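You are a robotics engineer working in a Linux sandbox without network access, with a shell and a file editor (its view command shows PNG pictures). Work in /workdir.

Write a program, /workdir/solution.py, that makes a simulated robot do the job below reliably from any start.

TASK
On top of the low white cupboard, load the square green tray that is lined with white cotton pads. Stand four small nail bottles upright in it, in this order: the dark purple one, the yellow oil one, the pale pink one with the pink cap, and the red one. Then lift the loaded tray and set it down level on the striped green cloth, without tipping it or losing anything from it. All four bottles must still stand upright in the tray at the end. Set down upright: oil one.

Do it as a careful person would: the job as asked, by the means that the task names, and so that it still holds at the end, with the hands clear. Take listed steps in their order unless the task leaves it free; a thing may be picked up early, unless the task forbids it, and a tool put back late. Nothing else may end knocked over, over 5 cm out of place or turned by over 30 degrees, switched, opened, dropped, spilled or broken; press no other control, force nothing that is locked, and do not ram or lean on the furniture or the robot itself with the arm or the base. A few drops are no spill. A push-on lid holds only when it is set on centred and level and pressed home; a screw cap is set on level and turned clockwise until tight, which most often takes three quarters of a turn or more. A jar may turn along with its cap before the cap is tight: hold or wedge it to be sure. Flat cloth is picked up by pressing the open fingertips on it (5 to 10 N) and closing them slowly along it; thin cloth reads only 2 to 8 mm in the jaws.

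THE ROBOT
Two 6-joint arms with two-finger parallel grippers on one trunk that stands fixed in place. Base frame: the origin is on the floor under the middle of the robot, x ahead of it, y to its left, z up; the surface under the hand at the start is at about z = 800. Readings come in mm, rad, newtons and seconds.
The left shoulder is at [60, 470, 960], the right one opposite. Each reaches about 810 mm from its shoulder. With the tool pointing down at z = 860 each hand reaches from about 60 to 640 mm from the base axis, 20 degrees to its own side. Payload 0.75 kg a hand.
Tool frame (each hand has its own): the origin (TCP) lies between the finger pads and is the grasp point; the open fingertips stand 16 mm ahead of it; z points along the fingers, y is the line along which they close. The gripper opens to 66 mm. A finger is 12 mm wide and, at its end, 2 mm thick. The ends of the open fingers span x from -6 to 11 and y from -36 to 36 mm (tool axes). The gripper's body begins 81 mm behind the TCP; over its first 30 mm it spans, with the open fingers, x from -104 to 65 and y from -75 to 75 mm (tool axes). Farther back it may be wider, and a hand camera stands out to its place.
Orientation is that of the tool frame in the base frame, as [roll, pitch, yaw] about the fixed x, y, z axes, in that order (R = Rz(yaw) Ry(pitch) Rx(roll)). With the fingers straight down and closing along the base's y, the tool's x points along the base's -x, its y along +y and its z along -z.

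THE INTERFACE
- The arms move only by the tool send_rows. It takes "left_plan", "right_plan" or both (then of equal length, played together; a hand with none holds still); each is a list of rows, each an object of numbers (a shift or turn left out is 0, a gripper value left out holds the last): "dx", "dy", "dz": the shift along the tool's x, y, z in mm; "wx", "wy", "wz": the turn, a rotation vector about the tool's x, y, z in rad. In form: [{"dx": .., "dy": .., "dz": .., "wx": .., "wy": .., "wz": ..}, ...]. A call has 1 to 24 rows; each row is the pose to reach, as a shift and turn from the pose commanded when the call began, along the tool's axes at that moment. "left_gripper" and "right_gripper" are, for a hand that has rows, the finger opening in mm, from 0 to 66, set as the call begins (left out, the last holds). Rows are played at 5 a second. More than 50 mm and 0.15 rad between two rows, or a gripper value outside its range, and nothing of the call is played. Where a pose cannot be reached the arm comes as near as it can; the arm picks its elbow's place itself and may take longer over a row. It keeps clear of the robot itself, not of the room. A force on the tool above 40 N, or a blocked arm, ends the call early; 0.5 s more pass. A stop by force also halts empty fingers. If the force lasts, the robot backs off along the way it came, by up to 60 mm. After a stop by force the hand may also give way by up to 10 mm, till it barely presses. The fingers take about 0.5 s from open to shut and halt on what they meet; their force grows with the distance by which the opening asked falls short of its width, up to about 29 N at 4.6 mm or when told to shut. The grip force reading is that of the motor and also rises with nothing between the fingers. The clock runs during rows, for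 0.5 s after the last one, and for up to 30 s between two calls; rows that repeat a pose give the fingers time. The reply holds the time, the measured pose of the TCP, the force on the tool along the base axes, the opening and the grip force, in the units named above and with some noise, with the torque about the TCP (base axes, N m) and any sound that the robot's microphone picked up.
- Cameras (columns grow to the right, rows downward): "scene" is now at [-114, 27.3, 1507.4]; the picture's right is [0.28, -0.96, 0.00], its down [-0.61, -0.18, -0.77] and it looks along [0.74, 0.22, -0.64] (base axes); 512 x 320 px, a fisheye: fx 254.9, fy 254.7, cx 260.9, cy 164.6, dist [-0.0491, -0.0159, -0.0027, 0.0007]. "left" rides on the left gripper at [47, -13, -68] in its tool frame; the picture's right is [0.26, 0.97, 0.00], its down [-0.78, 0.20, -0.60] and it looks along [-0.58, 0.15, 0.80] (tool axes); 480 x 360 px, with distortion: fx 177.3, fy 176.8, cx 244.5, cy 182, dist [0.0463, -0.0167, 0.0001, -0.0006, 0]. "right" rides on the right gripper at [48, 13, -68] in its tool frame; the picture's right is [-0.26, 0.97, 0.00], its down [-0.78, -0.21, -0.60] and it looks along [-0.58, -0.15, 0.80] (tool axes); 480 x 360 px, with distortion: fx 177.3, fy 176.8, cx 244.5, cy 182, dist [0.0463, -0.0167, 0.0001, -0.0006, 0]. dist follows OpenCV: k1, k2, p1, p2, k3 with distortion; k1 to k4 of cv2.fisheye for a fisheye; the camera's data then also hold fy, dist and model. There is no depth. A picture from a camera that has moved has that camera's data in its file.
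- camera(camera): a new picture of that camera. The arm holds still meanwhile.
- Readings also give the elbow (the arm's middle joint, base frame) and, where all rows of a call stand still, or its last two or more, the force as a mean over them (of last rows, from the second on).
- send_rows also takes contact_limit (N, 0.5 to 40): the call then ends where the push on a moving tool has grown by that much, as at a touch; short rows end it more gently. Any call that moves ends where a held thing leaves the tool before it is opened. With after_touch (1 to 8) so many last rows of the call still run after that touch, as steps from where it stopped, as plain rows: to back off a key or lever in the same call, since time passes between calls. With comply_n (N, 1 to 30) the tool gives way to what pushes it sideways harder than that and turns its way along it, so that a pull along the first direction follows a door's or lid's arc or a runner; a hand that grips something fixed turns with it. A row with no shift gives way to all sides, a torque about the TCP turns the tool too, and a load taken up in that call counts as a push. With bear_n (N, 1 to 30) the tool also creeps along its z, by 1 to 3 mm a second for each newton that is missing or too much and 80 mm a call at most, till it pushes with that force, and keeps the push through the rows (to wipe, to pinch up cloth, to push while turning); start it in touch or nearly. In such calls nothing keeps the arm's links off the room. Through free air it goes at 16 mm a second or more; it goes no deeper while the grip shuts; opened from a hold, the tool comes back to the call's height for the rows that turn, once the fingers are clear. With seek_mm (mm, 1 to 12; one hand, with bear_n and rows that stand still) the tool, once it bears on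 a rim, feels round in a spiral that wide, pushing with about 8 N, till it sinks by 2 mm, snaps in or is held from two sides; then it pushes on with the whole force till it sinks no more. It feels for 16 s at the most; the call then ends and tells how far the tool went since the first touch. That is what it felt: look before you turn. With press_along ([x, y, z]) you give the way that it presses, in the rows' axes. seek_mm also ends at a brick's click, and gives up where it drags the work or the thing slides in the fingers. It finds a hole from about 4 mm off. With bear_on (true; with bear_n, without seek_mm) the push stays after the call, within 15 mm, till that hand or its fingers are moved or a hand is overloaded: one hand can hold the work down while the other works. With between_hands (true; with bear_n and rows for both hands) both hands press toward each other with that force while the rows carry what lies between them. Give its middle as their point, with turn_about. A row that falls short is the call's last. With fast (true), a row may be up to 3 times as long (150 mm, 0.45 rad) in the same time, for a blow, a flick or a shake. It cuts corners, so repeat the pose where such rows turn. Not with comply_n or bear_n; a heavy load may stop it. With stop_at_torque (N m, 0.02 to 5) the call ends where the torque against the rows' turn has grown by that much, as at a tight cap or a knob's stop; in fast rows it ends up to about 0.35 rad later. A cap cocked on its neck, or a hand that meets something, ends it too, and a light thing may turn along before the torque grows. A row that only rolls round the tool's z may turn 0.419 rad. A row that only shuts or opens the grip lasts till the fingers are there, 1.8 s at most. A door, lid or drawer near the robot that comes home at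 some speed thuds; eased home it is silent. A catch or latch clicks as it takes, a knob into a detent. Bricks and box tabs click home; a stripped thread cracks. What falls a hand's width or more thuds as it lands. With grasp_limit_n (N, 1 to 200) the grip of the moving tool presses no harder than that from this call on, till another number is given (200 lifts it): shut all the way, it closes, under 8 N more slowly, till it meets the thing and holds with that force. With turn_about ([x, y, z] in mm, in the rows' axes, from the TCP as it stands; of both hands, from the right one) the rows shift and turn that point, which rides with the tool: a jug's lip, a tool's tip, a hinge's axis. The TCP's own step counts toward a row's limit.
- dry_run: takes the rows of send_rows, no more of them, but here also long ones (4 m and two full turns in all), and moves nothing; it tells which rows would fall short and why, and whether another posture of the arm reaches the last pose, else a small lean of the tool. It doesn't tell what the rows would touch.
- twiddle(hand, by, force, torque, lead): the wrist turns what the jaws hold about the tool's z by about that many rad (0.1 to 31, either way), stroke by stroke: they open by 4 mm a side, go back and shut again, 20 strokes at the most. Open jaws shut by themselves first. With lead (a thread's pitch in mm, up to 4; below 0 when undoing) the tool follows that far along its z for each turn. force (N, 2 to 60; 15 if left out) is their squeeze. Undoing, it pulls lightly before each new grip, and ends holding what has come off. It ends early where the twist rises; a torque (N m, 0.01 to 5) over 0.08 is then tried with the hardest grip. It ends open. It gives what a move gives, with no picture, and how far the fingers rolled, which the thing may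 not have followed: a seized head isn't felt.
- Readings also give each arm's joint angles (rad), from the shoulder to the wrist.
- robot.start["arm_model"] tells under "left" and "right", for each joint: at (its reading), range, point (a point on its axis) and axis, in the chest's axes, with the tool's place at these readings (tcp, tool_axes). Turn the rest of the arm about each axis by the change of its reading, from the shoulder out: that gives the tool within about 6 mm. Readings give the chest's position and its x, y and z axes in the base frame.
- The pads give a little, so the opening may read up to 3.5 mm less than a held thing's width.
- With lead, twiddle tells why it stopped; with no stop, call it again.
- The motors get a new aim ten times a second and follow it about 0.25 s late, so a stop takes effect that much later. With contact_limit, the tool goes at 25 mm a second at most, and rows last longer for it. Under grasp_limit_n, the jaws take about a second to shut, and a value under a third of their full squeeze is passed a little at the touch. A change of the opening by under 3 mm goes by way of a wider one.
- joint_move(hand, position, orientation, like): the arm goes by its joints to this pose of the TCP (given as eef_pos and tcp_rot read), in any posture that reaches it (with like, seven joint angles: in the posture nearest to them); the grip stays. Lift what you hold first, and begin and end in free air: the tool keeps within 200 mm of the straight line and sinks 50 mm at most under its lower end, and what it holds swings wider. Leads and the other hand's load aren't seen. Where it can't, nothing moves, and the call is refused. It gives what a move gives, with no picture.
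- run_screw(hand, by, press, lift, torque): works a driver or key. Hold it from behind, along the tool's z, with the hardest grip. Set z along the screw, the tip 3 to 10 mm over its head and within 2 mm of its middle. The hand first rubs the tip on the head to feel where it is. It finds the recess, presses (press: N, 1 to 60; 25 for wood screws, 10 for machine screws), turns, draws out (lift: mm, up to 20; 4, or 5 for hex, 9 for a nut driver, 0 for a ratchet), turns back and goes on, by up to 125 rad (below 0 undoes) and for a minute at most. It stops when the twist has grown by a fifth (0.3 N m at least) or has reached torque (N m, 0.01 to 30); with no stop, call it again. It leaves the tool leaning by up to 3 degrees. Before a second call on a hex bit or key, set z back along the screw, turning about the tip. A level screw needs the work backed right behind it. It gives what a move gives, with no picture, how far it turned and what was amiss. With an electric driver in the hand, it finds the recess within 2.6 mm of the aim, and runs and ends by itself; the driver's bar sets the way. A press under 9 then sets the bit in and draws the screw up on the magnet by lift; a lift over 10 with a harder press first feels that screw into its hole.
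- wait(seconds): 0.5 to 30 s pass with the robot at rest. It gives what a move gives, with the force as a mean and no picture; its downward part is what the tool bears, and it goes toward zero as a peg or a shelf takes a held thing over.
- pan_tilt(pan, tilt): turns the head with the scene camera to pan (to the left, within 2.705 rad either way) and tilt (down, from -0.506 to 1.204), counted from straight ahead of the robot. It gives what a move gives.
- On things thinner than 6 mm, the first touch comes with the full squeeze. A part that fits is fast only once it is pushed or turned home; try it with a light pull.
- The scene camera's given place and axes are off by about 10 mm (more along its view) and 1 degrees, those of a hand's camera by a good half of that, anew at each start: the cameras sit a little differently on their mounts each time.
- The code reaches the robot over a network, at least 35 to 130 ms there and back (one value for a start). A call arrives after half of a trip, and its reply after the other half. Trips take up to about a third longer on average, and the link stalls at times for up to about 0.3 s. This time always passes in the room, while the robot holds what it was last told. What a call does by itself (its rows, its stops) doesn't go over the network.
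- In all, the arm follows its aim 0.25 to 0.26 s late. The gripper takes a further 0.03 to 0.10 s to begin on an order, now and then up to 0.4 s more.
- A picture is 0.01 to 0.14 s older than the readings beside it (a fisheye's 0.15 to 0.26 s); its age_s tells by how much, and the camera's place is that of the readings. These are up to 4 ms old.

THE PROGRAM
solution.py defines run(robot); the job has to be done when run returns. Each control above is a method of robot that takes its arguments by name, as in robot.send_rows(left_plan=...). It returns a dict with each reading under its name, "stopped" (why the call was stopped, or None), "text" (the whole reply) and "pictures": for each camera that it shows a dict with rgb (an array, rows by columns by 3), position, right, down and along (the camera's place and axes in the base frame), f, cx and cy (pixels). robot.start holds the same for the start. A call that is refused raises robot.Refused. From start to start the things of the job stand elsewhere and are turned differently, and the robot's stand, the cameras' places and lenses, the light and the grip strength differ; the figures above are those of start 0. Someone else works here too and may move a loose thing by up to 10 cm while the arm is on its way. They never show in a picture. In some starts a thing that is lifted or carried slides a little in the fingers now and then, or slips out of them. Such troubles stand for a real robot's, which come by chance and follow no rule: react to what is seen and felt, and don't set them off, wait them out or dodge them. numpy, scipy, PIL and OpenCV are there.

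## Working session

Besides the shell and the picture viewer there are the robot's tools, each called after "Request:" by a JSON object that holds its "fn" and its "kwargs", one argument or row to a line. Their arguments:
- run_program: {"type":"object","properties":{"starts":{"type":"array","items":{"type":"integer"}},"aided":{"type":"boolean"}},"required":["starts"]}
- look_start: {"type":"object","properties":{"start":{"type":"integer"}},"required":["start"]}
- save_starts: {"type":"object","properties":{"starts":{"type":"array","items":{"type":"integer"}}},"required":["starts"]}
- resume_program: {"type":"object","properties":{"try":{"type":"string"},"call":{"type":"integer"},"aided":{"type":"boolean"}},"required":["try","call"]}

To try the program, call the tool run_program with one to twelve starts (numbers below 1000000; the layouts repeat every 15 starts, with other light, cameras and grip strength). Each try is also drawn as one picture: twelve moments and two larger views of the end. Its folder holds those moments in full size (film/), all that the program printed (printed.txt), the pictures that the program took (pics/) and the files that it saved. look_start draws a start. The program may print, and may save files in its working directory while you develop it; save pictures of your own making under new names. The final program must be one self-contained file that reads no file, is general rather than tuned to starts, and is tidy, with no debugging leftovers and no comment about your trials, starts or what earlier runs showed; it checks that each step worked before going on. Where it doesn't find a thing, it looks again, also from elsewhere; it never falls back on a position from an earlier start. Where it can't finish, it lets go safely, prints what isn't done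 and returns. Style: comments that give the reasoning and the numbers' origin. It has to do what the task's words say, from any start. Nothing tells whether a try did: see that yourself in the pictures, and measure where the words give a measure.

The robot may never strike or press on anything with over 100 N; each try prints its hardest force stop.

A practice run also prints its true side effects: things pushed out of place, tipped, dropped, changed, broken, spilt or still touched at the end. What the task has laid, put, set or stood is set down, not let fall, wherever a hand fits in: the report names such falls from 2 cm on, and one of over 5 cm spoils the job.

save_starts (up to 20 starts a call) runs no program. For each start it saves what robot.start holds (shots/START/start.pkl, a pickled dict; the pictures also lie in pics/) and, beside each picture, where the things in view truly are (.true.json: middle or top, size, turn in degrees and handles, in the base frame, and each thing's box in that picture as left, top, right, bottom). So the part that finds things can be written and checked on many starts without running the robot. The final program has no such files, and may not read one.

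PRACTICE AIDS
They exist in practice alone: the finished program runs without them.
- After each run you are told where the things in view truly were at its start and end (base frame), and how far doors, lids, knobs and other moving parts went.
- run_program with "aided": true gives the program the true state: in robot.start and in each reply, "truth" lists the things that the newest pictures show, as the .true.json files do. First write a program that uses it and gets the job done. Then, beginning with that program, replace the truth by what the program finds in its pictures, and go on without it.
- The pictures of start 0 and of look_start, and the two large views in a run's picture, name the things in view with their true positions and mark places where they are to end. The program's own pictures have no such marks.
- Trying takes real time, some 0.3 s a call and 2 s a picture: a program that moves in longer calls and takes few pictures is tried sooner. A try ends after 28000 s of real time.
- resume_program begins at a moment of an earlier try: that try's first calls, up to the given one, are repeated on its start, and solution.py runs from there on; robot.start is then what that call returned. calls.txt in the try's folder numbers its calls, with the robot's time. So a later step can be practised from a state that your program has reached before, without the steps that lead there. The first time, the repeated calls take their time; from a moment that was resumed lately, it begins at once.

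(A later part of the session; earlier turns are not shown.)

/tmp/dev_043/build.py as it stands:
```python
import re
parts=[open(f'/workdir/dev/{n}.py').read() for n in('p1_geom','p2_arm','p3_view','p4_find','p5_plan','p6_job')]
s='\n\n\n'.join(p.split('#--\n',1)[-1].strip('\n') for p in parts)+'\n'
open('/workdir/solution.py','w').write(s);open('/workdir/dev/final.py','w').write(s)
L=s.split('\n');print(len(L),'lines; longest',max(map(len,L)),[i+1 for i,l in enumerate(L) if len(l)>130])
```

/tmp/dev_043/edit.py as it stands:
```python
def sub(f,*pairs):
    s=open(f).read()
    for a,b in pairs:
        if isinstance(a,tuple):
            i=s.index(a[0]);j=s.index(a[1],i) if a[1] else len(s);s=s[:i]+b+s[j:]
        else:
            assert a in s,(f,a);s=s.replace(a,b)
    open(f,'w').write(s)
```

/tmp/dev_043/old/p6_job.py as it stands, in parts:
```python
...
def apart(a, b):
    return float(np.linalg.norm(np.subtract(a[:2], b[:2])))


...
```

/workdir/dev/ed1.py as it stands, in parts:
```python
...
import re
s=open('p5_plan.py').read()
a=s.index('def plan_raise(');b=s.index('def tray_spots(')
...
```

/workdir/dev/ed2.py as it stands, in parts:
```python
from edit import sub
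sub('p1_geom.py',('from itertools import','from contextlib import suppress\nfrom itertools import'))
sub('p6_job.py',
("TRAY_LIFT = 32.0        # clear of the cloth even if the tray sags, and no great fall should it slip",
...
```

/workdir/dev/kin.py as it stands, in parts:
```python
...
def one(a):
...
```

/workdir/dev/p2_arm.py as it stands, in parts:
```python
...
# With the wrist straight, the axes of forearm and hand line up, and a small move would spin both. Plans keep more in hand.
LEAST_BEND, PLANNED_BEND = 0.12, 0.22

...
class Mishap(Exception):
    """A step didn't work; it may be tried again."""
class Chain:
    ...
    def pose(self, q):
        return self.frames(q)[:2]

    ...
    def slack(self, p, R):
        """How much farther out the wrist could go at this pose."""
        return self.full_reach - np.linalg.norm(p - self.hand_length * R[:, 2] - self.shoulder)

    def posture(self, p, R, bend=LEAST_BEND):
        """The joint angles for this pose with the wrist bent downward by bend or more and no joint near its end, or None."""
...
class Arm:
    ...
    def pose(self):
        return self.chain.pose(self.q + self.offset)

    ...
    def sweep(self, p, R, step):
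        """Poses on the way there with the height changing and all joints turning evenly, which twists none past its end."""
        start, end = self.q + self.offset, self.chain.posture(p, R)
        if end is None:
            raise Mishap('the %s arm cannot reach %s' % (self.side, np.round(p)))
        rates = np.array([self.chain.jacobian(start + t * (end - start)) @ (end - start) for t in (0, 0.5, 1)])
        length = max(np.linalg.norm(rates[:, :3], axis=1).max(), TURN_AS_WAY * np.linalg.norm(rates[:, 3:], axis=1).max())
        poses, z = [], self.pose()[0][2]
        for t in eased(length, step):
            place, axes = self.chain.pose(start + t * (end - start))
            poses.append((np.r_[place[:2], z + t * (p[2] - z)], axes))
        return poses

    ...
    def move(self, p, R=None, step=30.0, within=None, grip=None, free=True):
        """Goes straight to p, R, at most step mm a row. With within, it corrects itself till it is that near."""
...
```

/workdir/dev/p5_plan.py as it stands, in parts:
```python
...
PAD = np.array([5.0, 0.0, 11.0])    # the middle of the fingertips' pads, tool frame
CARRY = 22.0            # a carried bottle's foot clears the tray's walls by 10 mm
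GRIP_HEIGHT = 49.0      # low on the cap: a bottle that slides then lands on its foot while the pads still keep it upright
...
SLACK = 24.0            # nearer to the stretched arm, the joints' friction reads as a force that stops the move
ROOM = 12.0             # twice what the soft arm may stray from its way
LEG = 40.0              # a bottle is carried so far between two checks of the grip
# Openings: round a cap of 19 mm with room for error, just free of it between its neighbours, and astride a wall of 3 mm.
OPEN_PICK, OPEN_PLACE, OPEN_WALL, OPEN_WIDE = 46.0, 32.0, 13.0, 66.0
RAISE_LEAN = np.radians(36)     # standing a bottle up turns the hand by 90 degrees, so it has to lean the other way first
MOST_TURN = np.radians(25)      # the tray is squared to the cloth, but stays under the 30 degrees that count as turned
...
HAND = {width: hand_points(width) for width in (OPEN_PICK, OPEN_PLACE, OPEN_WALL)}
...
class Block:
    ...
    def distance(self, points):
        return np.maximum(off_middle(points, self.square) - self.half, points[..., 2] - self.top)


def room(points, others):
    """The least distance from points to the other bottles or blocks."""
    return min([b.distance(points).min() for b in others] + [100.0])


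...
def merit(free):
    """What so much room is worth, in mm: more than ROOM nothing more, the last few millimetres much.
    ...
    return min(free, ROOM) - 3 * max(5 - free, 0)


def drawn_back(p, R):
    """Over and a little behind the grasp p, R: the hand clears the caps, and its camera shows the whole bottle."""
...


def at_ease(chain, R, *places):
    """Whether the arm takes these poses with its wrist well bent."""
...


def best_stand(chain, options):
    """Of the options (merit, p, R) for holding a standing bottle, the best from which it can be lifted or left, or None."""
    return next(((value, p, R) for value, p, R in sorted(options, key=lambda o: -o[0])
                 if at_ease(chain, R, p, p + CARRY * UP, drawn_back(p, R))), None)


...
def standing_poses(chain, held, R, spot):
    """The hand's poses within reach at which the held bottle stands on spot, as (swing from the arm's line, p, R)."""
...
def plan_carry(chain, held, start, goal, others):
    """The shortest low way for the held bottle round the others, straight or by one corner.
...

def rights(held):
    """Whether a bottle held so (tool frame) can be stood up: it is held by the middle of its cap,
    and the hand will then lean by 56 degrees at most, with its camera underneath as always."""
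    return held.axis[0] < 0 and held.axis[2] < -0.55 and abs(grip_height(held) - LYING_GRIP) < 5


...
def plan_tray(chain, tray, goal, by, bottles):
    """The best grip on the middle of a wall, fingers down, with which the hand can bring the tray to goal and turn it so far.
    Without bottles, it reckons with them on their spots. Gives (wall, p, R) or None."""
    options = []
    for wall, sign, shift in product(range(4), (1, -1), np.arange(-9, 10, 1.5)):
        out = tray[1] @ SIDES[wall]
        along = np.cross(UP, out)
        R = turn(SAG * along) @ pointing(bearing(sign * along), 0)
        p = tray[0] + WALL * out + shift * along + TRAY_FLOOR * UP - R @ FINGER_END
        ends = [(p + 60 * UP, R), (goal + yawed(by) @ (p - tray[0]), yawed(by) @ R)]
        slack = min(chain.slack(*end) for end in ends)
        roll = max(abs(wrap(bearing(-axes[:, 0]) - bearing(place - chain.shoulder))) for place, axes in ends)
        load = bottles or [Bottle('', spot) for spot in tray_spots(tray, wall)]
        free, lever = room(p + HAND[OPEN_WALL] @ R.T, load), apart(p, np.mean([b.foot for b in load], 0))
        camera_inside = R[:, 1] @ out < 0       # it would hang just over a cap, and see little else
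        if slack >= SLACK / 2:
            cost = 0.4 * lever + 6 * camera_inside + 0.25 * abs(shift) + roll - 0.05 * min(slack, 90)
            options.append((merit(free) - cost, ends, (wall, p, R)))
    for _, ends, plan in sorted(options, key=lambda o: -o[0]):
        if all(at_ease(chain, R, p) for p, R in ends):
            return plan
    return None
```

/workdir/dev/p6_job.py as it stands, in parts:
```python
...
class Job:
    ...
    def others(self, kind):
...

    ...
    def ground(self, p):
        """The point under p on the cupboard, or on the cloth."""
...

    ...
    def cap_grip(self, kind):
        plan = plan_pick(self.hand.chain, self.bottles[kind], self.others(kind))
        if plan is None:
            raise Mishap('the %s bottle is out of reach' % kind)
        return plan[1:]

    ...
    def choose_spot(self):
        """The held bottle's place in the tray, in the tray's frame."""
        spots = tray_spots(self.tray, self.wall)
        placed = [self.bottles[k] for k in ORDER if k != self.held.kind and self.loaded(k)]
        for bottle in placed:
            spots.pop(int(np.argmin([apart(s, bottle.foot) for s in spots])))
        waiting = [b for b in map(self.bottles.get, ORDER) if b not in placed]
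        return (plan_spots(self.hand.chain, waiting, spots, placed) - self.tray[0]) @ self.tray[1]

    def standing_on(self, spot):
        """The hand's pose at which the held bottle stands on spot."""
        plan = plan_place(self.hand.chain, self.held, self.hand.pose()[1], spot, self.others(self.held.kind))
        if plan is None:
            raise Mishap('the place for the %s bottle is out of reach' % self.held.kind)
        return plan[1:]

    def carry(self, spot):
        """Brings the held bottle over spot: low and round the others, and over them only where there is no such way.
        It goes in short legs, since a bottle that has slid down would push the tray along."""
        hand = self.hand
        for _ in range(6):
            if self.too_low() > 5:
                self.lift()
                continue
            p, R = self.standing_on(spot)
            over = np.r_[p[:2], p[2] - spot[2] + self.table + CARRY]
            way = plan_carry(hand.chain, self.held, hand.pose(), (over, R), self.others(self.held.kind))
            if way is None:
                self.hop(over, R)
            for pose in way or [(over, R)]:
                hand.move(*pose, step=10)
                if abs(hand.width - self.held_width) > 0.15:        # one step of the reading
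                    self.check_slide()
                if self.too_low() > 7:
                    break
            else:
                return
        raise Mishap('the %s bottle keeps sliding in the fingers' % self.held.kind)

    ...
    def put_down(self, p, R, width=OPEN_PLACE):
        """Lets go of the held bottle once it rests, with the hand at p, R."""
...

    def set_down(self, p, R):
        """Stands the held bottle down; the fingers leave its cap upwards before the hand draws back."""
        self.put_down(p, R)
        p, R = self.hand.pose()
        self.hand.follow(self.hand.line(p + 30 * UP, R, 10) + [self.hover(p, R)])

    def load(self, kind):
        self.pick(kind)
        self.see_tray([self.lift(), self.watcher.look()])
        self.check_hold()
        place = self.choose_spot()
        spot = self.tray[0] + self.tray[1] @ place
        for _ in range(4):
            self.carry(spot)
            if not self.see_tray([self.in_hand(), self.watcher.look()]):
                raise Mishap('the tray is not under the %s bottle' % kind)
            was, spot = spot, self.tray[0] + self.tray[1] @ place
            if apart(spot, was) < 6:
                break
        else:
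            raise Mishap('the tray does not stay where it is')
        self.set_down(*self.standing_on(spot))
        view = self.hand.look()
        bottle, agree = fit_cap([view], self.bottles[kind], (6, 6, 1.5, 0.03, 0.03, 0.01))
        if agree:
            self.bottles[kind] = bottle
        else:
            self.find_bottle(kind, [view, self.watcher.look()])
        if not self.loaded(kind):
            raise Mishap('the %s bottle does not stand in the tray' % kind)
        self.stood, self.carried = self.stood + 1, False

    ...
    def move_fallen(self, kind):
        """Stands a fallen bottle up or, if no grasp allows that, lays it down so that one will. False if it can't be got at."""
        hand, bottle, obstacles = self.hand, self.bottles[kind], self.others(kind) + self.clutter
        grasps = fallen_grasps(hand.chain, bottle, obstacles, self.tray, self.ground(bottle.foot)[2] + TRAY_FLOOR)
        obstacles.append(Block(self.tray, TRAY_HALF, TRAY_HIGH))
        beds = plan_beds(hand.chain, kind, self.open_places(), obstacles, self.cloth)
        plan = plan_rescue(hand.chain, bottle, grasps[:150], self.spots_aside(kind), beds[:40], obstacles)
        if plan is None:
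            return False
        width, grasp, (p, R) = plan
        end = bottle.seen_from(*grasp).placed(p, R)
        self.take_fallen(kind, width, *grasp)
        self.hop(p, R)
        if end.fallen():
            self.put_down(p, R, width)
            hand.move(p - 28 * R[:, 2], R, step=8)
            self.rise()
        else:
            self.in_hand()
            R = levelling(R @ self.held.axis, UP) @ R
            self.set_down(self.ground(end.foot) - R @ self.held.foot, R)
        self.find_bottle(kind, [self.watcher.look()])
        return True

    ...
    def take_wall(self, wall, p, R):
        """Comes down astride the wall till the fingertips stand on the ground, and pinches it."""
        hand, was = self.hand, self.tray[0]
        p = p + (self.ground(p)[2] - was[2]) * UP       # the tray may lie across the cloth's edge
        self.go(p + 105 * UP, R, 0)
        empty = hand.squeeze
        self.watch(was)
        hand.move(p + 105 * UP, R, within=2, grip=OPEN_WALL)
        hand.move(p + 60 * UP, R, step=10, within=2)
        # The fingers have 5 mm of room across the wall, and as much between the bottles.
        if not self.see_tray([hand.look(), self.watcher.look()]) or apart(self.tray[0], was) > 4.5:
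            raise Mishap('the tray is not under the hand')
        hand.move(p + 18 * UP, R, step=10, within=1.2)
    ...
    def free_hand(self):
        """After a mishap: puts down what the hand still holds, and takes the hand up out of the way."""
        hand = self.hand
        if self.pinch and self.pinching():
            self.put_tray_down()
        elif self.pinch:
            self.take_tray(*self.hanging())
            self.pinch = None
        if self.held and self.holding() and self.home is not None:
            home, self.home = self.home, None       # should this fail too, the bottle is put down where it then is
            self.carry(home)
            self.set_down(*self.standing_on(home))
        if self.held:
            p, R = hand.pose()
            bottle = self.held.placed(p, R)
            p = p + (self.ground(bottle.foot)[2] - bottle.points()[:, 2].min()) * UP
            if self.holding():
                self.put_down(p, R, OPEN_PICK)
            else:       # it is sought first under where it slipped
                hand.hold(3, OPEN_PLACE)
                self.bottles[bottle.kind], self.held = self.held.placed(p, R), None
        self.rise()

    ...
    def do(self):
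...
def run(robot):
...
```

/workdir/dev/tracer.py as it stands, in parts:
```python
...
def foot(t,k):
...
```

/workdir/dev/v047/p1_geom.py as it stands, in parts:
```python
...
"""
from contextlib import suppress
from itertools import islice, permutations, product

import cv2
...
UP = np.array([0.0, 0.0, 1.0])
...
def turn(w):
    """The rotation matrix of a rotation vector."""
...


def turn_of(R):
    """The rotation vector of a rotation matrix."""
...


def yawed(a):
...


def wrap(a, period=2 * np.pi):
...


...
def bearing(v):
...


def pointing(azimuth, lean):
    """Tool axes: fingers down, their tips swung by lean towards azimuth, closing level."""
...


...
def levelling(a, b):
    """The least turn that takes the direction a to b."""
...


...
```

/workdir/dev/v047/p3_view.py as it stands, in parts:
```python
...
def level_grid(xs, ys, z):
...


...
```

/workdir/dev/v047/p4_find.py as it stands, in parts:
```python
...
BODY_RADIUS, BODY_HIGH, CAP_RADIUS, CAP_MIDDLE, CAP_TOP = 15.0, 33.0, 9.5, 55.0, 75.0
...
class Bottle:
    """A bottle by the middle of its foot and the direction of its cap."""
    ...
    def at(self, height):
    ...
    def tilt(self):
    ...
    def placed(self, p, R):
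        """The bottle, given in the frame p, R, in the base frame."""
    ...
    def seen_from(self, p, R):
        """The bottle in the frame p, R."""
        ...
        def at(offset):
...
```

```bash
cd /workdir/dev; cat > an60.py <<'E'
from kin import *
class K(Kin):
    def hop(self,p,R):
        print('HOP',self.held.kind,'from',self.held.placed(*self.hand.pose()).foot,'to',self.held.placed(p,R).foot,'swing',np.degrees(wrap(bearing(np.cross(R[:,1],UP))-bearing(p-self.hand.chain.shoulder))),'tray',self.tray[0],np.degrees(bearing(self.tray[1][:,0])),{k:b.foot[:2] for k,b in self.bottles.items()})
        spot=self.held.placed(p,R).foot*[1,1,0]+802*UP;o=self.others(self.held.kind);ch=self.hand.chain
        for sw,p1,R1 in standing_poses(ch,self.held,self.hand.pose()[1],spot):
            print('   swing %.0f room %.1f ease'%(np.degrees(sw),room(p1+HAND[OPEN_PLACE]@R1.T,o)),at_ease(ch,R1,p1,p1+CARRY*UP,drawn_back(p1,R1)),'way',plan_carry(ch,self.held,self.hand.pose(),(p1+20*UP,R1),o) is not None)
        super().hop(p,R)
for s in eval(sys.argv[1]):K(s,None,(None,-1)).do()
E
python3 an60.py '[0,11]'
```

```text
HOP pink from [500. 100. 822.] to [348. -99. 822.] swing 15.129216326441323 tray [392. -63. 800.] -7.0 {'purple': array([358., -17.]), 'oil': array([384., -84.]), 'pink': array([500., 100.]), 'red': array([390., 110.])}
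   swing 0 room 18.1 ease False way False
   swing 15 room 13.9 ease True way False
   swing -15 room 21.8 ease True way False
   swing 30 room 11.1 ease True way True
   swing -30 room 23.8 ease True way False
   swing 45 room 6.3 ease True way True
   swing -45 room 21.3 ease True way False
   swing 60 room 1.9 ease True way True
   swing -60 room 17.3 ease True way False
The four bottles stand in the tray, and the tray stands on the cloth.
HOP red from [390. 110. 822.] to [430. -96. 822.] swing -15.021364819184612 tray [436. -75. 800.] -1.0 {'purple': array([ 396., -116.]), 'oil': array([431., -53.]), 'pink': array([397., -33.]), 'red': array([390., 110.])}
   swing 0 room 1.4 ease True way False
   swing 15 room -1.9 ease True way False
   swing -15 room 5.9 ease True way False
   swing 30 room -5.1 ease True way True
   swing -30 room 1.4 ease True way False
   swing 45 room -6.2 ease True way True
   swing -45 room -1.9 ease True way False
   swing 60 room -3.1 ease True way False
   swing -60 room -5.1 ease True way False
The four bottles stand in the tray, and the tray stands on the cloth.
```

```bash
cd /workdir/dev; python3 - <<'E'
from edit import sub
sub('p1_geom.py',('from contextlib import suppress\nfrom itertools import islice, permutations, product','from contextlib import suppress\nfrom functools import cache\nfrom itertools import islice, product'))
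sub('p5_plan.py',
(('def best_stand(chain','def rights(held'),'''def ranked(chain, options):
    """Of the options (merit, p, R) for holding a standing bottle, those at which it can be lifted or left; the best first."""
    return ((value, p, R) for value, p, R in sorted(options, key=lambda o: -o[0])
            if at_ease(chain, R, p, p + CARRY * UP, drawn_back(p, R)))


def plan_pick(chain, bottle, others):
    """The best way to take a standing bottle by its cap. The hand leans as little as lets it reach,
    but by 18 degrees, so that its camera sees the cap from the side. Gives (p, R) or None."""
    cap, options = bottle.at(GRIP_HEIGHT), []
    for swing in np.radians([0, 12, -12, 24, -24, 36, -36, 50, -50]):
        for lean in np.radians(np.arange(18, 71, 2)):
            R = pointing(bearing(cap - chain.shoulder) + swing, lean)
            p = cap - R @ PAD
            if chain.slack(p + CARRY * UP, R) >= SLACK:
                cloud = np.linspace(p, drawn_back(p, R), 6)[:, None] + HAND[OPEN_PICK] @ R.T
                options.append((merit(room(cloud, others)) - 3 * abs(swing) - 12 * lean, p, R))
                break
    return next((option[1:] for option in ranked(chain, options)), None)


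def standing_poses(chain, held, R, spot):
    """The hand's poses within reach at which the held bottle stands on spot, as (swing from the arm's line, p, R)."""
    R = levelling(R @ held.axis, UP) @ R
    radial = bearing(spot - chain.shoulder) - bearing(np.cross(R[:, 1], UP))
    for swing in np.radians([0, 15, -15, 30, -30, 45, -45, 60, -60]):
        turned = yawed(radial + swing) @ R
        p = spot - turned @ held.foot
        if chain.slack(p + CARRY * UP, turned) >= SLACK:
            yield swing, p, turned


def low_way(chain, held, start, goal, others):
    """The shortest way for the held bottle round the others, straight or by one corner.
    Gives its poses, at most LEG apart, or None."""
    (p0, R0), (p1, R1) = start, goal
    a, b, w = p0 + R0 @ held.foot, p1 + R1 @ held.foot, turn_of(R0 @ R1.T)
    points = np.vstack([HAND[OPEN_PLACE], held.points()])
    need = min(ROOM, room(p0 + points @ R0.T, others) - 1, room(p1 + points @ R1.T, others) - 1)
    swept = np.linalg.norm(w) * 80      # by the hand's camera, which is about so far from the bottle

    def length(corner):
        return np.linalg.norm(corner - a) + np.linalg.norm(corner - b)

    def back(corner, step):
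        """The poses from the goal back, since most ways fail near it."""
        marks = np.array([0, np.linalg.norm(corner - b), length(corner) + 1e-6]) / (length(corner) + 1e-6)
        for begin, end in zip(marks, marks[1:]):
            for t in np.linspace(begin, end, int((end - begin) * max(length(corner), swept) / step) + 2)[:-1]:
                R = turn(w * t) @ R1
                yield np.array([np.interp(t, marks, k) for k in zip(b, corner, a)]) - R @ held.foot, R
    # No corner lies far ahead of or behind the ends: other things stand at the back, and in front is the cupboard's edge.
    steps = np.arange(-192, 193, 16.0)
    ways = (a + b) / 2 + level_grid(steps[np.abs(steps) < abs(a[0] - b[0]) / 2 + 45], steps, 0).reshape(-1, 3)
    for corner in sorted(ways, key=lambda c: length(c) + 0.01 * np.linalg.norm(2 * c - a - b)):
        free = all(chain.slack(p, R) >= SLACK - 8 and room(p + points @ R.T, others) >= need for p, R in back(corner, 8))
        if free and all(chain.posture(*pose) is not None for pose in back(corner, LEG / 2)):
            return list(back(corner, LEG))[::-1] if length(corner) > LEG else [goal]
    return None


def plan_place(chain, held, start, spot, others, height):
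    """The best way to stand the held bottle on spot, carrying its foot at this height from the pose start.
    Gives (merit, the pose at spot, the pose over it, the low way there if there is one) or None."""
    options = [(merit(room(p + HAND[OPEN_PLACE] @ R.T, others)) - 4 * abs(swing), p, R)
               for swing, p, R in standing_poses(chain, held, start[1], spot)]
    best = None
    for value, p, R in ranked(chain, options):
        if best and value <= best[0]:
            break
        over = p + (height - spot[2]) * UP, R
        way = low_way(chain, held, start, over, others)
        value -= 0.01 * LEG * len(way) if way else HOP_COST
        if not best or value > best[0]:
            best = value, (p, R), over, way
        if way:
            break
    return best


def plan_spots(chain, waiting, spots, loaded, height):
    """Of all ways to share out the free spots, takes the one that leaves the hand the most room
    and the bottles the freest ways. Gives the first waiting bottle's spot."""
    @cache
    def best(taken):
        """The merit of the rest of the loading once these spots are taken, and the next spot."""
        if len(taken) == len(waiting):
            return 0, None
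        bottle, options = waiting[len(taken)], []
        others = loaded + [Bottle('', spots[k]) for k in taken] + waiting[len(taken) + 1:]
        pick = plan_pick(chain, bottle, others)
        for k in set(range(len(spots))) - taken:
            plan = pick and plan_place(chain, bottle.seen_from(*pick), (pick[0] + CARRY * UP, pick[1]), spots[k], others, height)
            free = room(np.linspace(bottle.foot, spots[k], 20) + CARRY * UP, others)
            options.append(((plan[0] if plan else -100) + 0.3 * min(free, 35) + best(taken | {k})[0], k))
        return max(options)
    return spots[best(frozenset())[1]]


'''),
('''LEG = 40.0              # a bottle is carried so far between two checks of the grip
''','''LEG = 40.0              # a bottle is carried so far between two checks of the grip
HOP_COST = 14.0         # going over the others means a long fall should it slip; that is as bad as passing them by 3 mm
WALL_HOVER = 105.0      # so high over its grip on the tray, the hand clears the caps
'''),
('''if all(at_ease(chain, R, p) for p, R in ends):''','''if at_ease(chain, plan[2], plan[1] + WALL_HOVER * UP) and all(at_ease(chain, R, p) for p, R in ends):'''),
)
sub('p6_job.py',
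('''            raise Mishap('the %s bottle is out of reach' % kind)
        return plan[1:]''','''            raise Mishap('the %s bottle is out of reach' % kind)
        return plan'''),
('plan_spots(self.hand.chain, waiting, spots, placed) -','plan_spots(self.hand.chain, waiting, spots, placed, self.table + CARRY) -'),
(('    def standing_on(self','    def carry(self'),'''    def placing(self, spot):
        """The hand's poses with the held bottle on spot and over it, and the low way there if there is one."""
        plan = plan_place(self.hand.chain, self.held, self.hand.pose(), spot, self.others(self.held.kind), self.table + CARRY)
        if plan is None:
            raise Mishap('the place for the %s bottle is out of reach' % self.held.kind)
        return plan[1:]

'''),
(('            p, R = self.standing_on(spot)\n','                hand.move(*pose, step=10)'),'''            _, over, way = self.placing(spot)
            if way is None:
                self.hop(*over)
            for pose in way or [over]:
'''),
('self.set_down(*self.standing_on(spot))','self.set_down(*self.placing(spot)[0])'),
('self.set_down(*self.standing_on(home))','self.set_down(*self.placing(home)[0])'),
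('p + 105 * UP','p + WALL_HOVER * UP'),
)
E
grep -n permutations p*.py; python3 kin.py none '[0]' all; for t in tray bottle; do python3 kin.py $t 'range(4)' | cut -c1-260; done
```

```text
 0/0 ok   hops 0 | bend 0.28 set oil | room 3.9 tray | step 0.19 tray | slack 25 carry red | 9s 
 1/0 ok   hops 0 | bend 0.42 set oil | room 3.9 tray | step 0.19 tray | slack 16 wall | 32s 
 2/0 ok   hops 0 | bend 0.26 set pink | room 3.9 tray | step 0.19 tray | slack 25 carry red | 20s 
 3/0 ok   hops 0 | bend 0.31 set oil | room 3.9 tray | step 0.19 tray | slack 24 carry red | 9s 
 4/0 ok   hops 0 | bend 0.27 set pink | room 3.9 tray | step 0.19 tray | slack 26 carry red | 11s 
 5/0 ok   hops 0 | bend 0.28 set pink | room 3.9 tray | step 0.19 tray | slack 24 carry red | 8s 
 6/0 ok   hops 0 | bend 0.33 set oil | room 3.9 tray | step 0.19 tray | slack 25 carry red | 6s 
 7/0 ok   hops 0 | bend 0.34 set oil | room 3.9 tray | step 0.18 tray | slack 25 carry red | 9s 
 8/0 ok   hops 0 | bend 0.27 set pink | room 3.9 tray | step 0.19 tray | slack 24 carry red | 9s 
 9/0 ok   hops 0 | bend 0.53 set pink | room 3.9 tray | step 0.19 tray | slack 27 carry pink | 6s 
10/0 ok   hops 0 | bend 0.34 set oil | room 3.9 tray | step 0.19 tray | slack 24 carry red | 6s 
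11/0 ok   hops 0 | bend 0.12 carry pink | room 3.9 tray | step 0.19 tray | slack 24 carry red | 12s 
12/0 ok   hops 0 | bend 0.41 set pink | room 3.9 tray | step 0.19 tray | slack 26 carry red | 6s 
13/0 ok   hops 0 | bend 0.29 set pink | room 3.9 tray | step 0.19 tray | slack 26 carry red | 12s 
14/0 ok   hops 0 | bend 0.60 set purple | room 3.9 tray | step 0.20 tray | slack 44 carry pink | 11s 
none ok 15 of 15 odd 1
 1/0 BAD tray moved [45. 18.] before step 2 hops 0 | bend 0.42 set oil | room 3.9 pick pink | step 0.18 set purple | slack 24 carry red | 34s (4, 'the tray or the cloth is out of reach.')
 2/0 ok  tray moved [-44.  77.] before step 4 hops 0 | bend 0.26 set pink | room -1.5 wall | step 0.19 tray | slack 25 carry red | 18s 
 3/0 ok  tray moved [-8. 88.] before step 4 hops 0 | bend 0.31 set oil | room 3.9 tray | step 0.19 tray | slack 11 wall | 9s 
12/0 ok  tray moved [48. 17.] before step 3 hops 1 | bend 0.41 set pink | room 3.9 tray | step 0.19 tray | slack 9 carry red | 7s 
 6/1 ok  tray moved [45. 13.] before step 2 hops 0 | bend 0.33 set oil | room 3.9 tray | step 0.19 tray | slack 8 wall | 6s 
 8/2 ok  tray moved [86. 18.] before step 4 hops 0 | bend 0.27 set pink | room -3.3 wall | step 0.19 tray | slack 8 wall | 8s 
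 2/3 ok  tray moved [13. 53.] before step 4 hops 0 | bend 0.26 set pink | room -4.8 wall | step 0.19 tray | slack 9 wall | 19s 
11/3 ok  tray moved [-7. 71.] before step 1 hops 1 | bend 0.29 set red | room 3.9 tray | step 0.19 tray | slack 10 wall | 16s 
tray ok 59 of 60 odd 8
Still running in the background as job /tmp/bash_jobs.1000/09c6372f37a7 (pid 10463).
```

```bash
kill -- -$(cat /tmp/bash_jobs.1000/09c6372f37a7/pid); cd /workdir/dev; python3 - <<'E'
from edit import sub
sub('p2_arm.py',('0.12, 0.22','0.16, 0.23'))
sub('p5_plan.py',
('''    points = np.vstack([HAND[OPEN_PLACE], held.points()])
    need =''','''    points = np.vstack([HAND[OPEN_PLACE], held.points()])
    points = points[(points - held.foot) @ held.axis < CAP_TOP + ROOM]      # the rest is well over the others
    need ='''))
E
cat > an61.py <<'E'
from kin import *
import cProfile,pstats
cProfile.run('one((1,0,"none"))','/tmp/prof');pstats.Stats('/tmp/prof').sort_stats('cumtime').print_stats(22)
E
python3 an61.py | cut -c1-150
```

```text
Thu Dec 24 10:37:08 2026    /tmp/prof

         14228775 function calls (14228717 primitive calls) in 34.552 seconds

   Ordered by: cumulative time
   List reduced from 414 to 22 due to restriction <22>

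   ncalls  tottime  percall  cumtime  percall filename:lineno(function)
        1    0.000    0.000   34.552   34.552 {built-in method builtins.exec}
        1    0.000    0.000   34.552   34.552 <string>:1(<module>)
        1    0.000    0.000   34.552   34.552 /workdir/dev/kin.py:81(one)
        1    0.000    0.000   34.430   34.430 /workdir/dev/p6_job.py:709(do)
        5    0.000    0.000   34.429    6.886 /workdir/dev/kin.py:78(step)
        5    0.000    0.000   34.429    6.886 /workdir/dev/p6_job.py:693(step)
        4    0.000    0.000   33.734    8.434 /workdir/dev/p6_job.py:463(load)
        4    0.000    0.000   32.298    8.074 /workdir/dev/p6_job.py:393(choose_spot)
        4    0.000    0.000   32.297    8.074 /workdir/dev/p5_plan.py:163(plan_spots)
     30/4    0.003    0.000   32.297    8.074 /workdir/dev/p5_plan.py:166(best)
       57    0.009    0.000   32.088    0.563 /workdir/dev/p5_plan.py:144(plan_place)
13217/13213    0.038    0.000   31.490    0.002 {built-in method builtins.all}
       90    0.066    0.001   31.240    0.347 /workdir/dev/p5_plan.py:114(low_way)
   139426    1.097    0.000   29.625    0.000 /workdir/dev/p5_plan.py:138(<genexpr>)
   128350    0.489    0.000   23.236    0.000 /workdir/dev/p5_plan.py:56(room)
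   385477   15.573    0.000   21.786    0.000 /workdir/dev/p4_find.py:55(distance)
  1193822    5.132    0.000    5.132    0.000 {method 'reduce' of 'numpy.ufunc' objects}
   140178    1.428    0.000    4.820    0.000 /workdir/dev/p5_plan.py:127(back)
   386214    0.192    0.000    3.746    0.000 {method 'sum' of 'numpy.ndarray' objects}
     1375    0.175    0.000    2.202    0.002 /workdir/dev/p2_arm.py:56(solve)
```

```bash
cd /workdir/dev; python3 - <<'E'
from edit import sub
sub('p5_plan.py',
(('''    ways = (a + b) / 2''','''def plan_place'''),'''    ways = (a + b) / 2 + level_grid(steps[np.abs(steps) < abs(a[0] - b[0]) / 2 + 45], steps, 0).reshape(-1, 3)
    for other in others:        # the bottle alone rules out most of them, and is quickly tried
        ways = ways[other.distance(np.vstack([np.linspace(end, ways, 16) for end in (a, b)])).min(0) >= BODY_RADIUS + need - 1]
    for corner in sorted(ways, key=lambda c: length(c) + 0.01 * np.linalg.norm(2 * c - a - b)):
        free = all(room(p + points @ R.T, others) >= need and chain.slack(p, R) >= SLACK - 8
                   for step in (LEG, 8) for p, R in back(corner, step))
        if free and all(chain.posture(*pose) is not None for pose in back(corner, LEG / 2)):
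            return list(back(corner, LEG))[::-1] if length(corner) > LEG else [goal]
    return None


'''),
(('''    best = None
    for value, p, R in ranked''','''def plan_spots'''),'''    plans = []
    for value, p, R in islice(ranked(chain, options), 4):
        over = p + (height - spot[2]) * UP, R
        way = low_way(chain, held, start, over, others)
        plans.append((value - (0.4 * len(way) if way else HOP_COST), (p, R), over, way))
        if way:
            break
    return max(plans, key=lambda plan: plan[0], default=None)


'''))
E
python3 kin.py none '[0]' all
```

```text
 0/0 ok   hops 0 | bend 0.28 set oil | room 3.9 tray | step 0.19 tray | slack 25 carry red | 4s 
 1/0 ok   hops 0 | bend 0.42 set oil | room 3.9 tray | step 0.19 tray | slack 16 wall | 5s 
 2/0 ok   hops 0 | bend 0.26 set pink | room 3.9 tray | step 0.19 tray | slack 25 carry red | 4s 
 3/0 ok   hops 0 | bend 0.31 set oil | room 3.9 tray | step 0.19 tray | slack 24 carry red | 4s 
 4/0 ok   hops 0 | bend 0.27 set pink | room 3.9 tray | step 0.19 tray | slack 26 carry red | 4s 
 5/0 ok   hops 0 | bend 0.28 set pink | room 3.9 tray | step 0.19 tray | slack 24 carry red | 4s 
 6/0 ok   hops 0 | bend 0.33 set oil | room 3.9 tray | step 0.19 tray | slack 25 carry red | 4s 
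 7/0 ok   hops 0 | bend 0.34 set oil | room 3.9 tray | step 0.18 tray | slack 25 carry red | 4s 
 8/0 ok   hops 0 | bend 0.27 set pink | room 3.9 tray | step 0.19 tray | slack 24 carry red | 4s 
 9/0 ok   hops 0 | bend 0.53 set pink | room 3.9 tray | step 0.19 tray | slack 27 carry pink | 3s 
10/0 ok   hops 0 | bend 0.34 set oil | room 3.9 tray | step 0.19 tray | slack 24 carry red | 4s 
11/0 ok   hops 0 | bend 0.25 set pink | room 3.9 tray | step 0.19 tray | slack 24 carry red | 6s 
12/0 ok   hops 0 | bend 0.41 set pink | room 3.9 tray | step 0.19 tray | slack 26 carry red | 3s 
13/0 ok   hops 0 | bend 0.29 set pink | room 3.9 tray | step 0.19 tray | slack 26 carry red | 3s 
14/0 ok   hops 0 | bend 0.60 set purple | room 3.9 tray | step 0.20 tray | slack 44 carry pink | 3s 
none ok 15 of 15 odd 0
```

```bash
cd /workdir/dev; python3 - <<'E'
from edit import sub
sub('p5_plan.py',
('''            return list(back(corner, LEG))[::-1] if length(corner) > LEG else [goal]
''','''            short = length(corner) < min(np.linalg.norm(b - a) + 1, LEG)
            return [goal] if short else list(back(corner, LEG))[::-1]
'''),
('''    """The best way to stand the held bottle on spot, carrying its foot at this height from the pose start.
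    Gives (merit, the pose at spot, the pose over it, the low way there if there is one) or None."""''',
'''    """The best way to stand the held bottle on spot, carrying its foot at this height from the pose start.
    Gives (merit, the pose over spot, the low way there if there is one) or None."""'''),
('(p, R), over, way))','over, way))'))
sub('p6_job.py',
(('    def placing(self','    def carry(self'),''),
('''            _, over, way = self.placing(spot)
''','''            plan = plan_place(hand.chain, self.held, hand.pose(), spot, self.others(self.held.kind), self.table + CARRY)
            if plan is None:
                raise Mishap('the place for the %s bottle is out of reach' % self.held.kind)
            _, over, way = plan
'''),
('self.set_down(*self.placing(spot)[0])','self.set_down(spot)'),
('self.set_down(*self.placing(home)[0])','self.set_down(home)'),
('''    def set_down(self, p, R):
        """Stands the held bottle down; the fingers leave its cap upwards before the hand draws back."""
        self.put_down(p, R)
''','''    def set_down(self, spot):
        """Stands the held bottle upright on spot, just under it. The fingers leave its cap upwards before the hand draws back."""
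        R = self.hand.pose()[1]
        R = levelling(R @ self.held.axis, UP) @ R
        self.put_down(spot - R @ self.held.foot, R)
'''),
('''            R = levelling(R @ self.held.axis, UP) @ R
            self.set_down(self.ground(end.foot) - R @ self.held.foot, R)
''','''            self.set_down(self.ground(end.foot))
'''),
('''            if apart(spot, was) < 6:
                break
        else:
            raise Mishap('the tray does not stay where it is')''','''            if apart(spot, was) < 6 and self.held.placed(*self.hand.pose()).tilt() < 0.08:      # else the plan no longer holds
                break
        else:
            raise Mishap('the %s bottle does not come to rest over its place' % kind)'''),
)
sub('p2_arm.py',("raise Mishap('the %s arm cannot reach %s' % (self.side, np.round(p)))","raise Mishap('the %s arm cannot reach a pose on its way' % self.side)"))
E
grep -n "cannot reach" p2_arm.py; python3 kin.py none '[0]'; timeout 500 python3 kin.py bottle 'range(8)' | cut -c1-260
```

```text
142:            raise Mishap('the %s arm cannot reach a pose on its way' % self.side)
157:                raise Mishap('the %s arm cannot reach a pose on its way' % self.side)
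none ok 15 of 15 odd 0
 4/0 ok  pink moved [-89. -42.] before step 2 hops 1 | bend 0.52 set red | room 3.9 tray | step 0.19 tray | slack 9 carry red | 3s 
 8/0 BAD pink moved [48. 35.] before step 2 hops 0 | bend 0.35 set oil | room 9.3 carry oil | step 0.16 pick pink | slack 30 carry oil | 2s (4, 'the pink bottle is out of reach.')
 5/1 ok  oil moved [12. 92.] before step 1 hops 0 | bend 0.28 set pink | room -4.2 pick oil | step 0.19 tray | slack 24 carry red | 4s 
 6/1 ok  pink moved [45. 13.] before step 2 hops 0 | bend 0.15 carry pink | room 3.9 tray | step 0.31 carry pink | slack 25 carry red | 6s 
 5/2 BAD pink moved [-2. 89.] before step 2 hops 0 | bend 0.46 set oil | room 9.4 carry oil | step 0.16 pick pink | slack 27 carry oil | 2s (4, 'the pink bottle is out of reach.')
 3/3 ok  oil moved [ 8. 95.] before step 1 hops 0 | bend 0.30 pick oil | room -8.2 pick oil | step 0.19 tray | slack 24 carry red | 6s 
 3/4 BAD pink moved [54. 16.] before step 2 hops 0 | bend 0.31 set oil | room 9.9 carry oil | step 0.16 pick pink | slack 30 carry oil | 3s (4, 'the pink bottle is out of reach.')
 7/5 BAD pink moved [-6. 76.] before step 2 hops 0 | bend 0.34 set oil | room 9.5 set oil | step 0.16 pick pink | slack 26 carry oil | 2s (4, 'the pink bottle is out of reach.')
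 8/5 BAD pink moved [ 4. 96.] before step 2 hops 0 | bend 0.35 set oil | room 9.3 carry oil | step 0.16 pick pink | slack 30 carry oil | 2s (4, 'the pink bottle is out of reach.')
bottle ok 115 of 120 odd 9
```

```bash
cd /workdir/dev; python3 build.py; python3 -m pyflakes ../solution.py 2>&1 | head; sed -n '/^def drawn_back/,/^def rights/p' p5_plan.py; cp final.py final_048.py
```

```text
1931 lines; longest 130 []
python3.13: No module named pyflakes
def drawn_back(p, R):
    """Over and a little behind the grasp p, R: the hand clears the caps, and its camera shows the whole bottle."""
    return p + 60 * UP - 30 * unit(np.cross(R[:, 1], UP))


def at_ease(chain, R, *places):
    """Whether the arm takes these poses with its wrist well bent."""
    return all(chain.posture(p, R, PLANNED_BEND) is not None for p in places)


def ranked(chain, options):
    """Of the options (merit, p, R) for holding a standing bottle, those at which it can be lifted or left; the best first."""
    return ((value, p, R) for value, p, R in sorted(options, key=lambda o: -o[0])
            if at_ease(chain, R, p, p + CARRY * UP, drawn_back(p, R)))


def plan_pick(chain, bottle, others):
    """The best way to take a standing bottle by its cap. The hand leans as little as lets it reach,
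    but by 18 degrees, so that its camera sees the cap from the side. Gives (p, R) or None."""
    cap, options = bottle.at(GRIP_HEIGHT), []
    for swing in np.radians([0, 12, -12, 24, -24, 36, -36, 50, -50]):
        for lean in np.radians(np.arange(18, 71, 2)):
            R = pointing(bearing(cap - chain.shoulder) + swing, lean)
            p = cap - R @ PAD
            if chain.slack(p + CARRY * UP, R) >= SLACK:
                cloud = np.linspace(p, drawn_back(p, R), 6)[:, None] + HAND[OPEN_PICK] @ R.T
                options.append((merit(room(cloud, others)) - 3 * abs(swing) - 12 * lean, p, R))
                break
    return next((option[1:] for option in ranked(chain, options)), None)


def standing_poses(chain, held, R, spot):
    """The hand's poses within reach at which the held bottle stands on spot, as (swing from the arm's line, p, R)."""
    R = levelling(R @ held.axis, UP) @ R
    radial = bearing(spot - chain.shoulder) - bearing(np.cross(R[:, 1], UP))
    for swing in np.radians([0, 15, -15, 30, -30, 45, -45, 60, -60]):
        turned = yawed(radial + swing) @ R
        p = spot - turned @ held.foot
        if chain.slack(p + CARRY * UP, turned) >= SLACK:
            yield swing, p, turned


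def low_way(chain, held, start, goal, others):
    """The shortest way for the held bottle round the others, straight or by one corner.
    Gives its poses, at most LEG apart, or None."""
    (p0, R0), (p1, R1) = start, goal
    a, b, w = p0 + R0 @ held.foot, p1 + R1 @ held.foot, turn_of(R0 @ R1.T)
    points = np.vstack([HAND[OPEN_PLACE], held.points()])
    points = points[(points - held.foot) @ held.axis < CAP_TOP + ROOM]      # the rest is well over the others
    need = min(ROOM, room(p0 + points @ R0.T, others) - 1, room(p1 + points @ R1.T, others) - 1)
    swept = np.linalg.norm(w) * 80      # by the hand's camera, which is about so far from the bottle

    def length(corner):
        return np.linalg.norm(corner - a) + np.linalg.norm(corner - b)

    def back(corner, step):
        """The poses from the goal back, since most ways fail near it."""
        marks = np.array([0, np.linalg.norm(corner - b), length(corner) + 1e-6]) / (length(corner) + 1e-6)
        for begin, end in zip(marks, marks[1:]):
            for t in np.linspace(begin, end, int((end - begin) * max(length(corner), swept) / step) + 2)[:-1]:
                R = turn(w * t) @ R1
                yield np.array([np.interp(t, marks, k) for k in zip(b, corner, a)]) - R @ held.foot, R
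    # No corner lies far ahead of or behind the ends: other things stand at the back, and in front is the cupboard's edge.
    steps = np.arange(-192, 193, 16.0)
    ways = (a + b) / 2 + level_grid(steps[np.abs(steps) < abs(a[0] - b[0]) / 2 + 45], steps, 0).reshape(-1, 3)
    for other in others:        # the bottle alone rules out most of them, and is quickly tried
        ways = ways[other.distance(np.vstack([np.linspace(end, ways, 16) for end in (a, b)])).min(0) >= BODY_RADIUS + need - 1]
    for corner in sorted(ways, key=lambda c: length(c) + 0.01 * np.linalg.norm(2 * c - a - b)):
        free = all(room(p + points @ R.T, others) >= need and chain.slack(p, R) >= SLACK - 8
                   for step in (LEG, 8) for p, R in back(corner, step))
        if free and all(chain.posture(*pose) is not None for pose in back(corner, LEG / 2)):
            short = length(corner) < min(np.linalg.norm(b - a) + 1, LEG)
            return [goal] if short else list(back(corner, LEG))[::-1]
    return None


def plan_place(chain, held, start, spot, others, height):
    """The best way to stand the held bottle on spot, carrying its foot at this height from the pose start.
    Gives (merit, the pose over spot, the low way there if there is one) or None."""
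    options = [(merit(room(p + HAND[OPEN_PLACE] @ R.T, others)) - 4 * abs(swing), p, R)
               for swing, p, R in standing_poses(chain, held, start[1], spot)]
    plans = []
    for value, p, R in islice(ranked(chain, options), 4):
        over = p + (height - spot[2]) * UP, R
        way = low_way(chain, held, start, over, others)
        plans.append((value - (0.4 * len(way) if way else HOP_COST), over, way))
        if way:
            break
    return max(plans, key=lambda plan: plan[0], default=None)


def plan_spots(chain, waiting, spots, loaded, height):
    """Of all ways to share out the free spots, takes the one that leaves the hand the most room
    and the bottles the freest ways. Gives the first waiting bottle's spot."""
    @cache
    def best(taken):
        """The merit of the rest of the loading once these spots are taken, and the next spot."""
        if len(taken) == len(waiting):
            return 0, None
        bottle, options = waiting[len(taken)], []
        others = loaded + [Bottle('', spots[k]) for k in taken] + waiting[len(taken) + 1:]
        pick = plan_pick(chain, bottle, others)
        for k in set(range(len(spots))) - taken:
            plan = pick and plan_place(chain, bottle.seen_from(*pick), (pick[0] + CARRY * UP, pick[1]), spots[k], others, height)
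            free = room(np.linspace(bottle.foot, spots[k], 20) + CARRY * UP, others)
            options.append(((plan[0] if plan else -100) + 0.3 * min(free, 35) + best(taken | {k})[0], k))
        return max(options)
    return spots[best(frozenset())[1]]


def rights(held):
```

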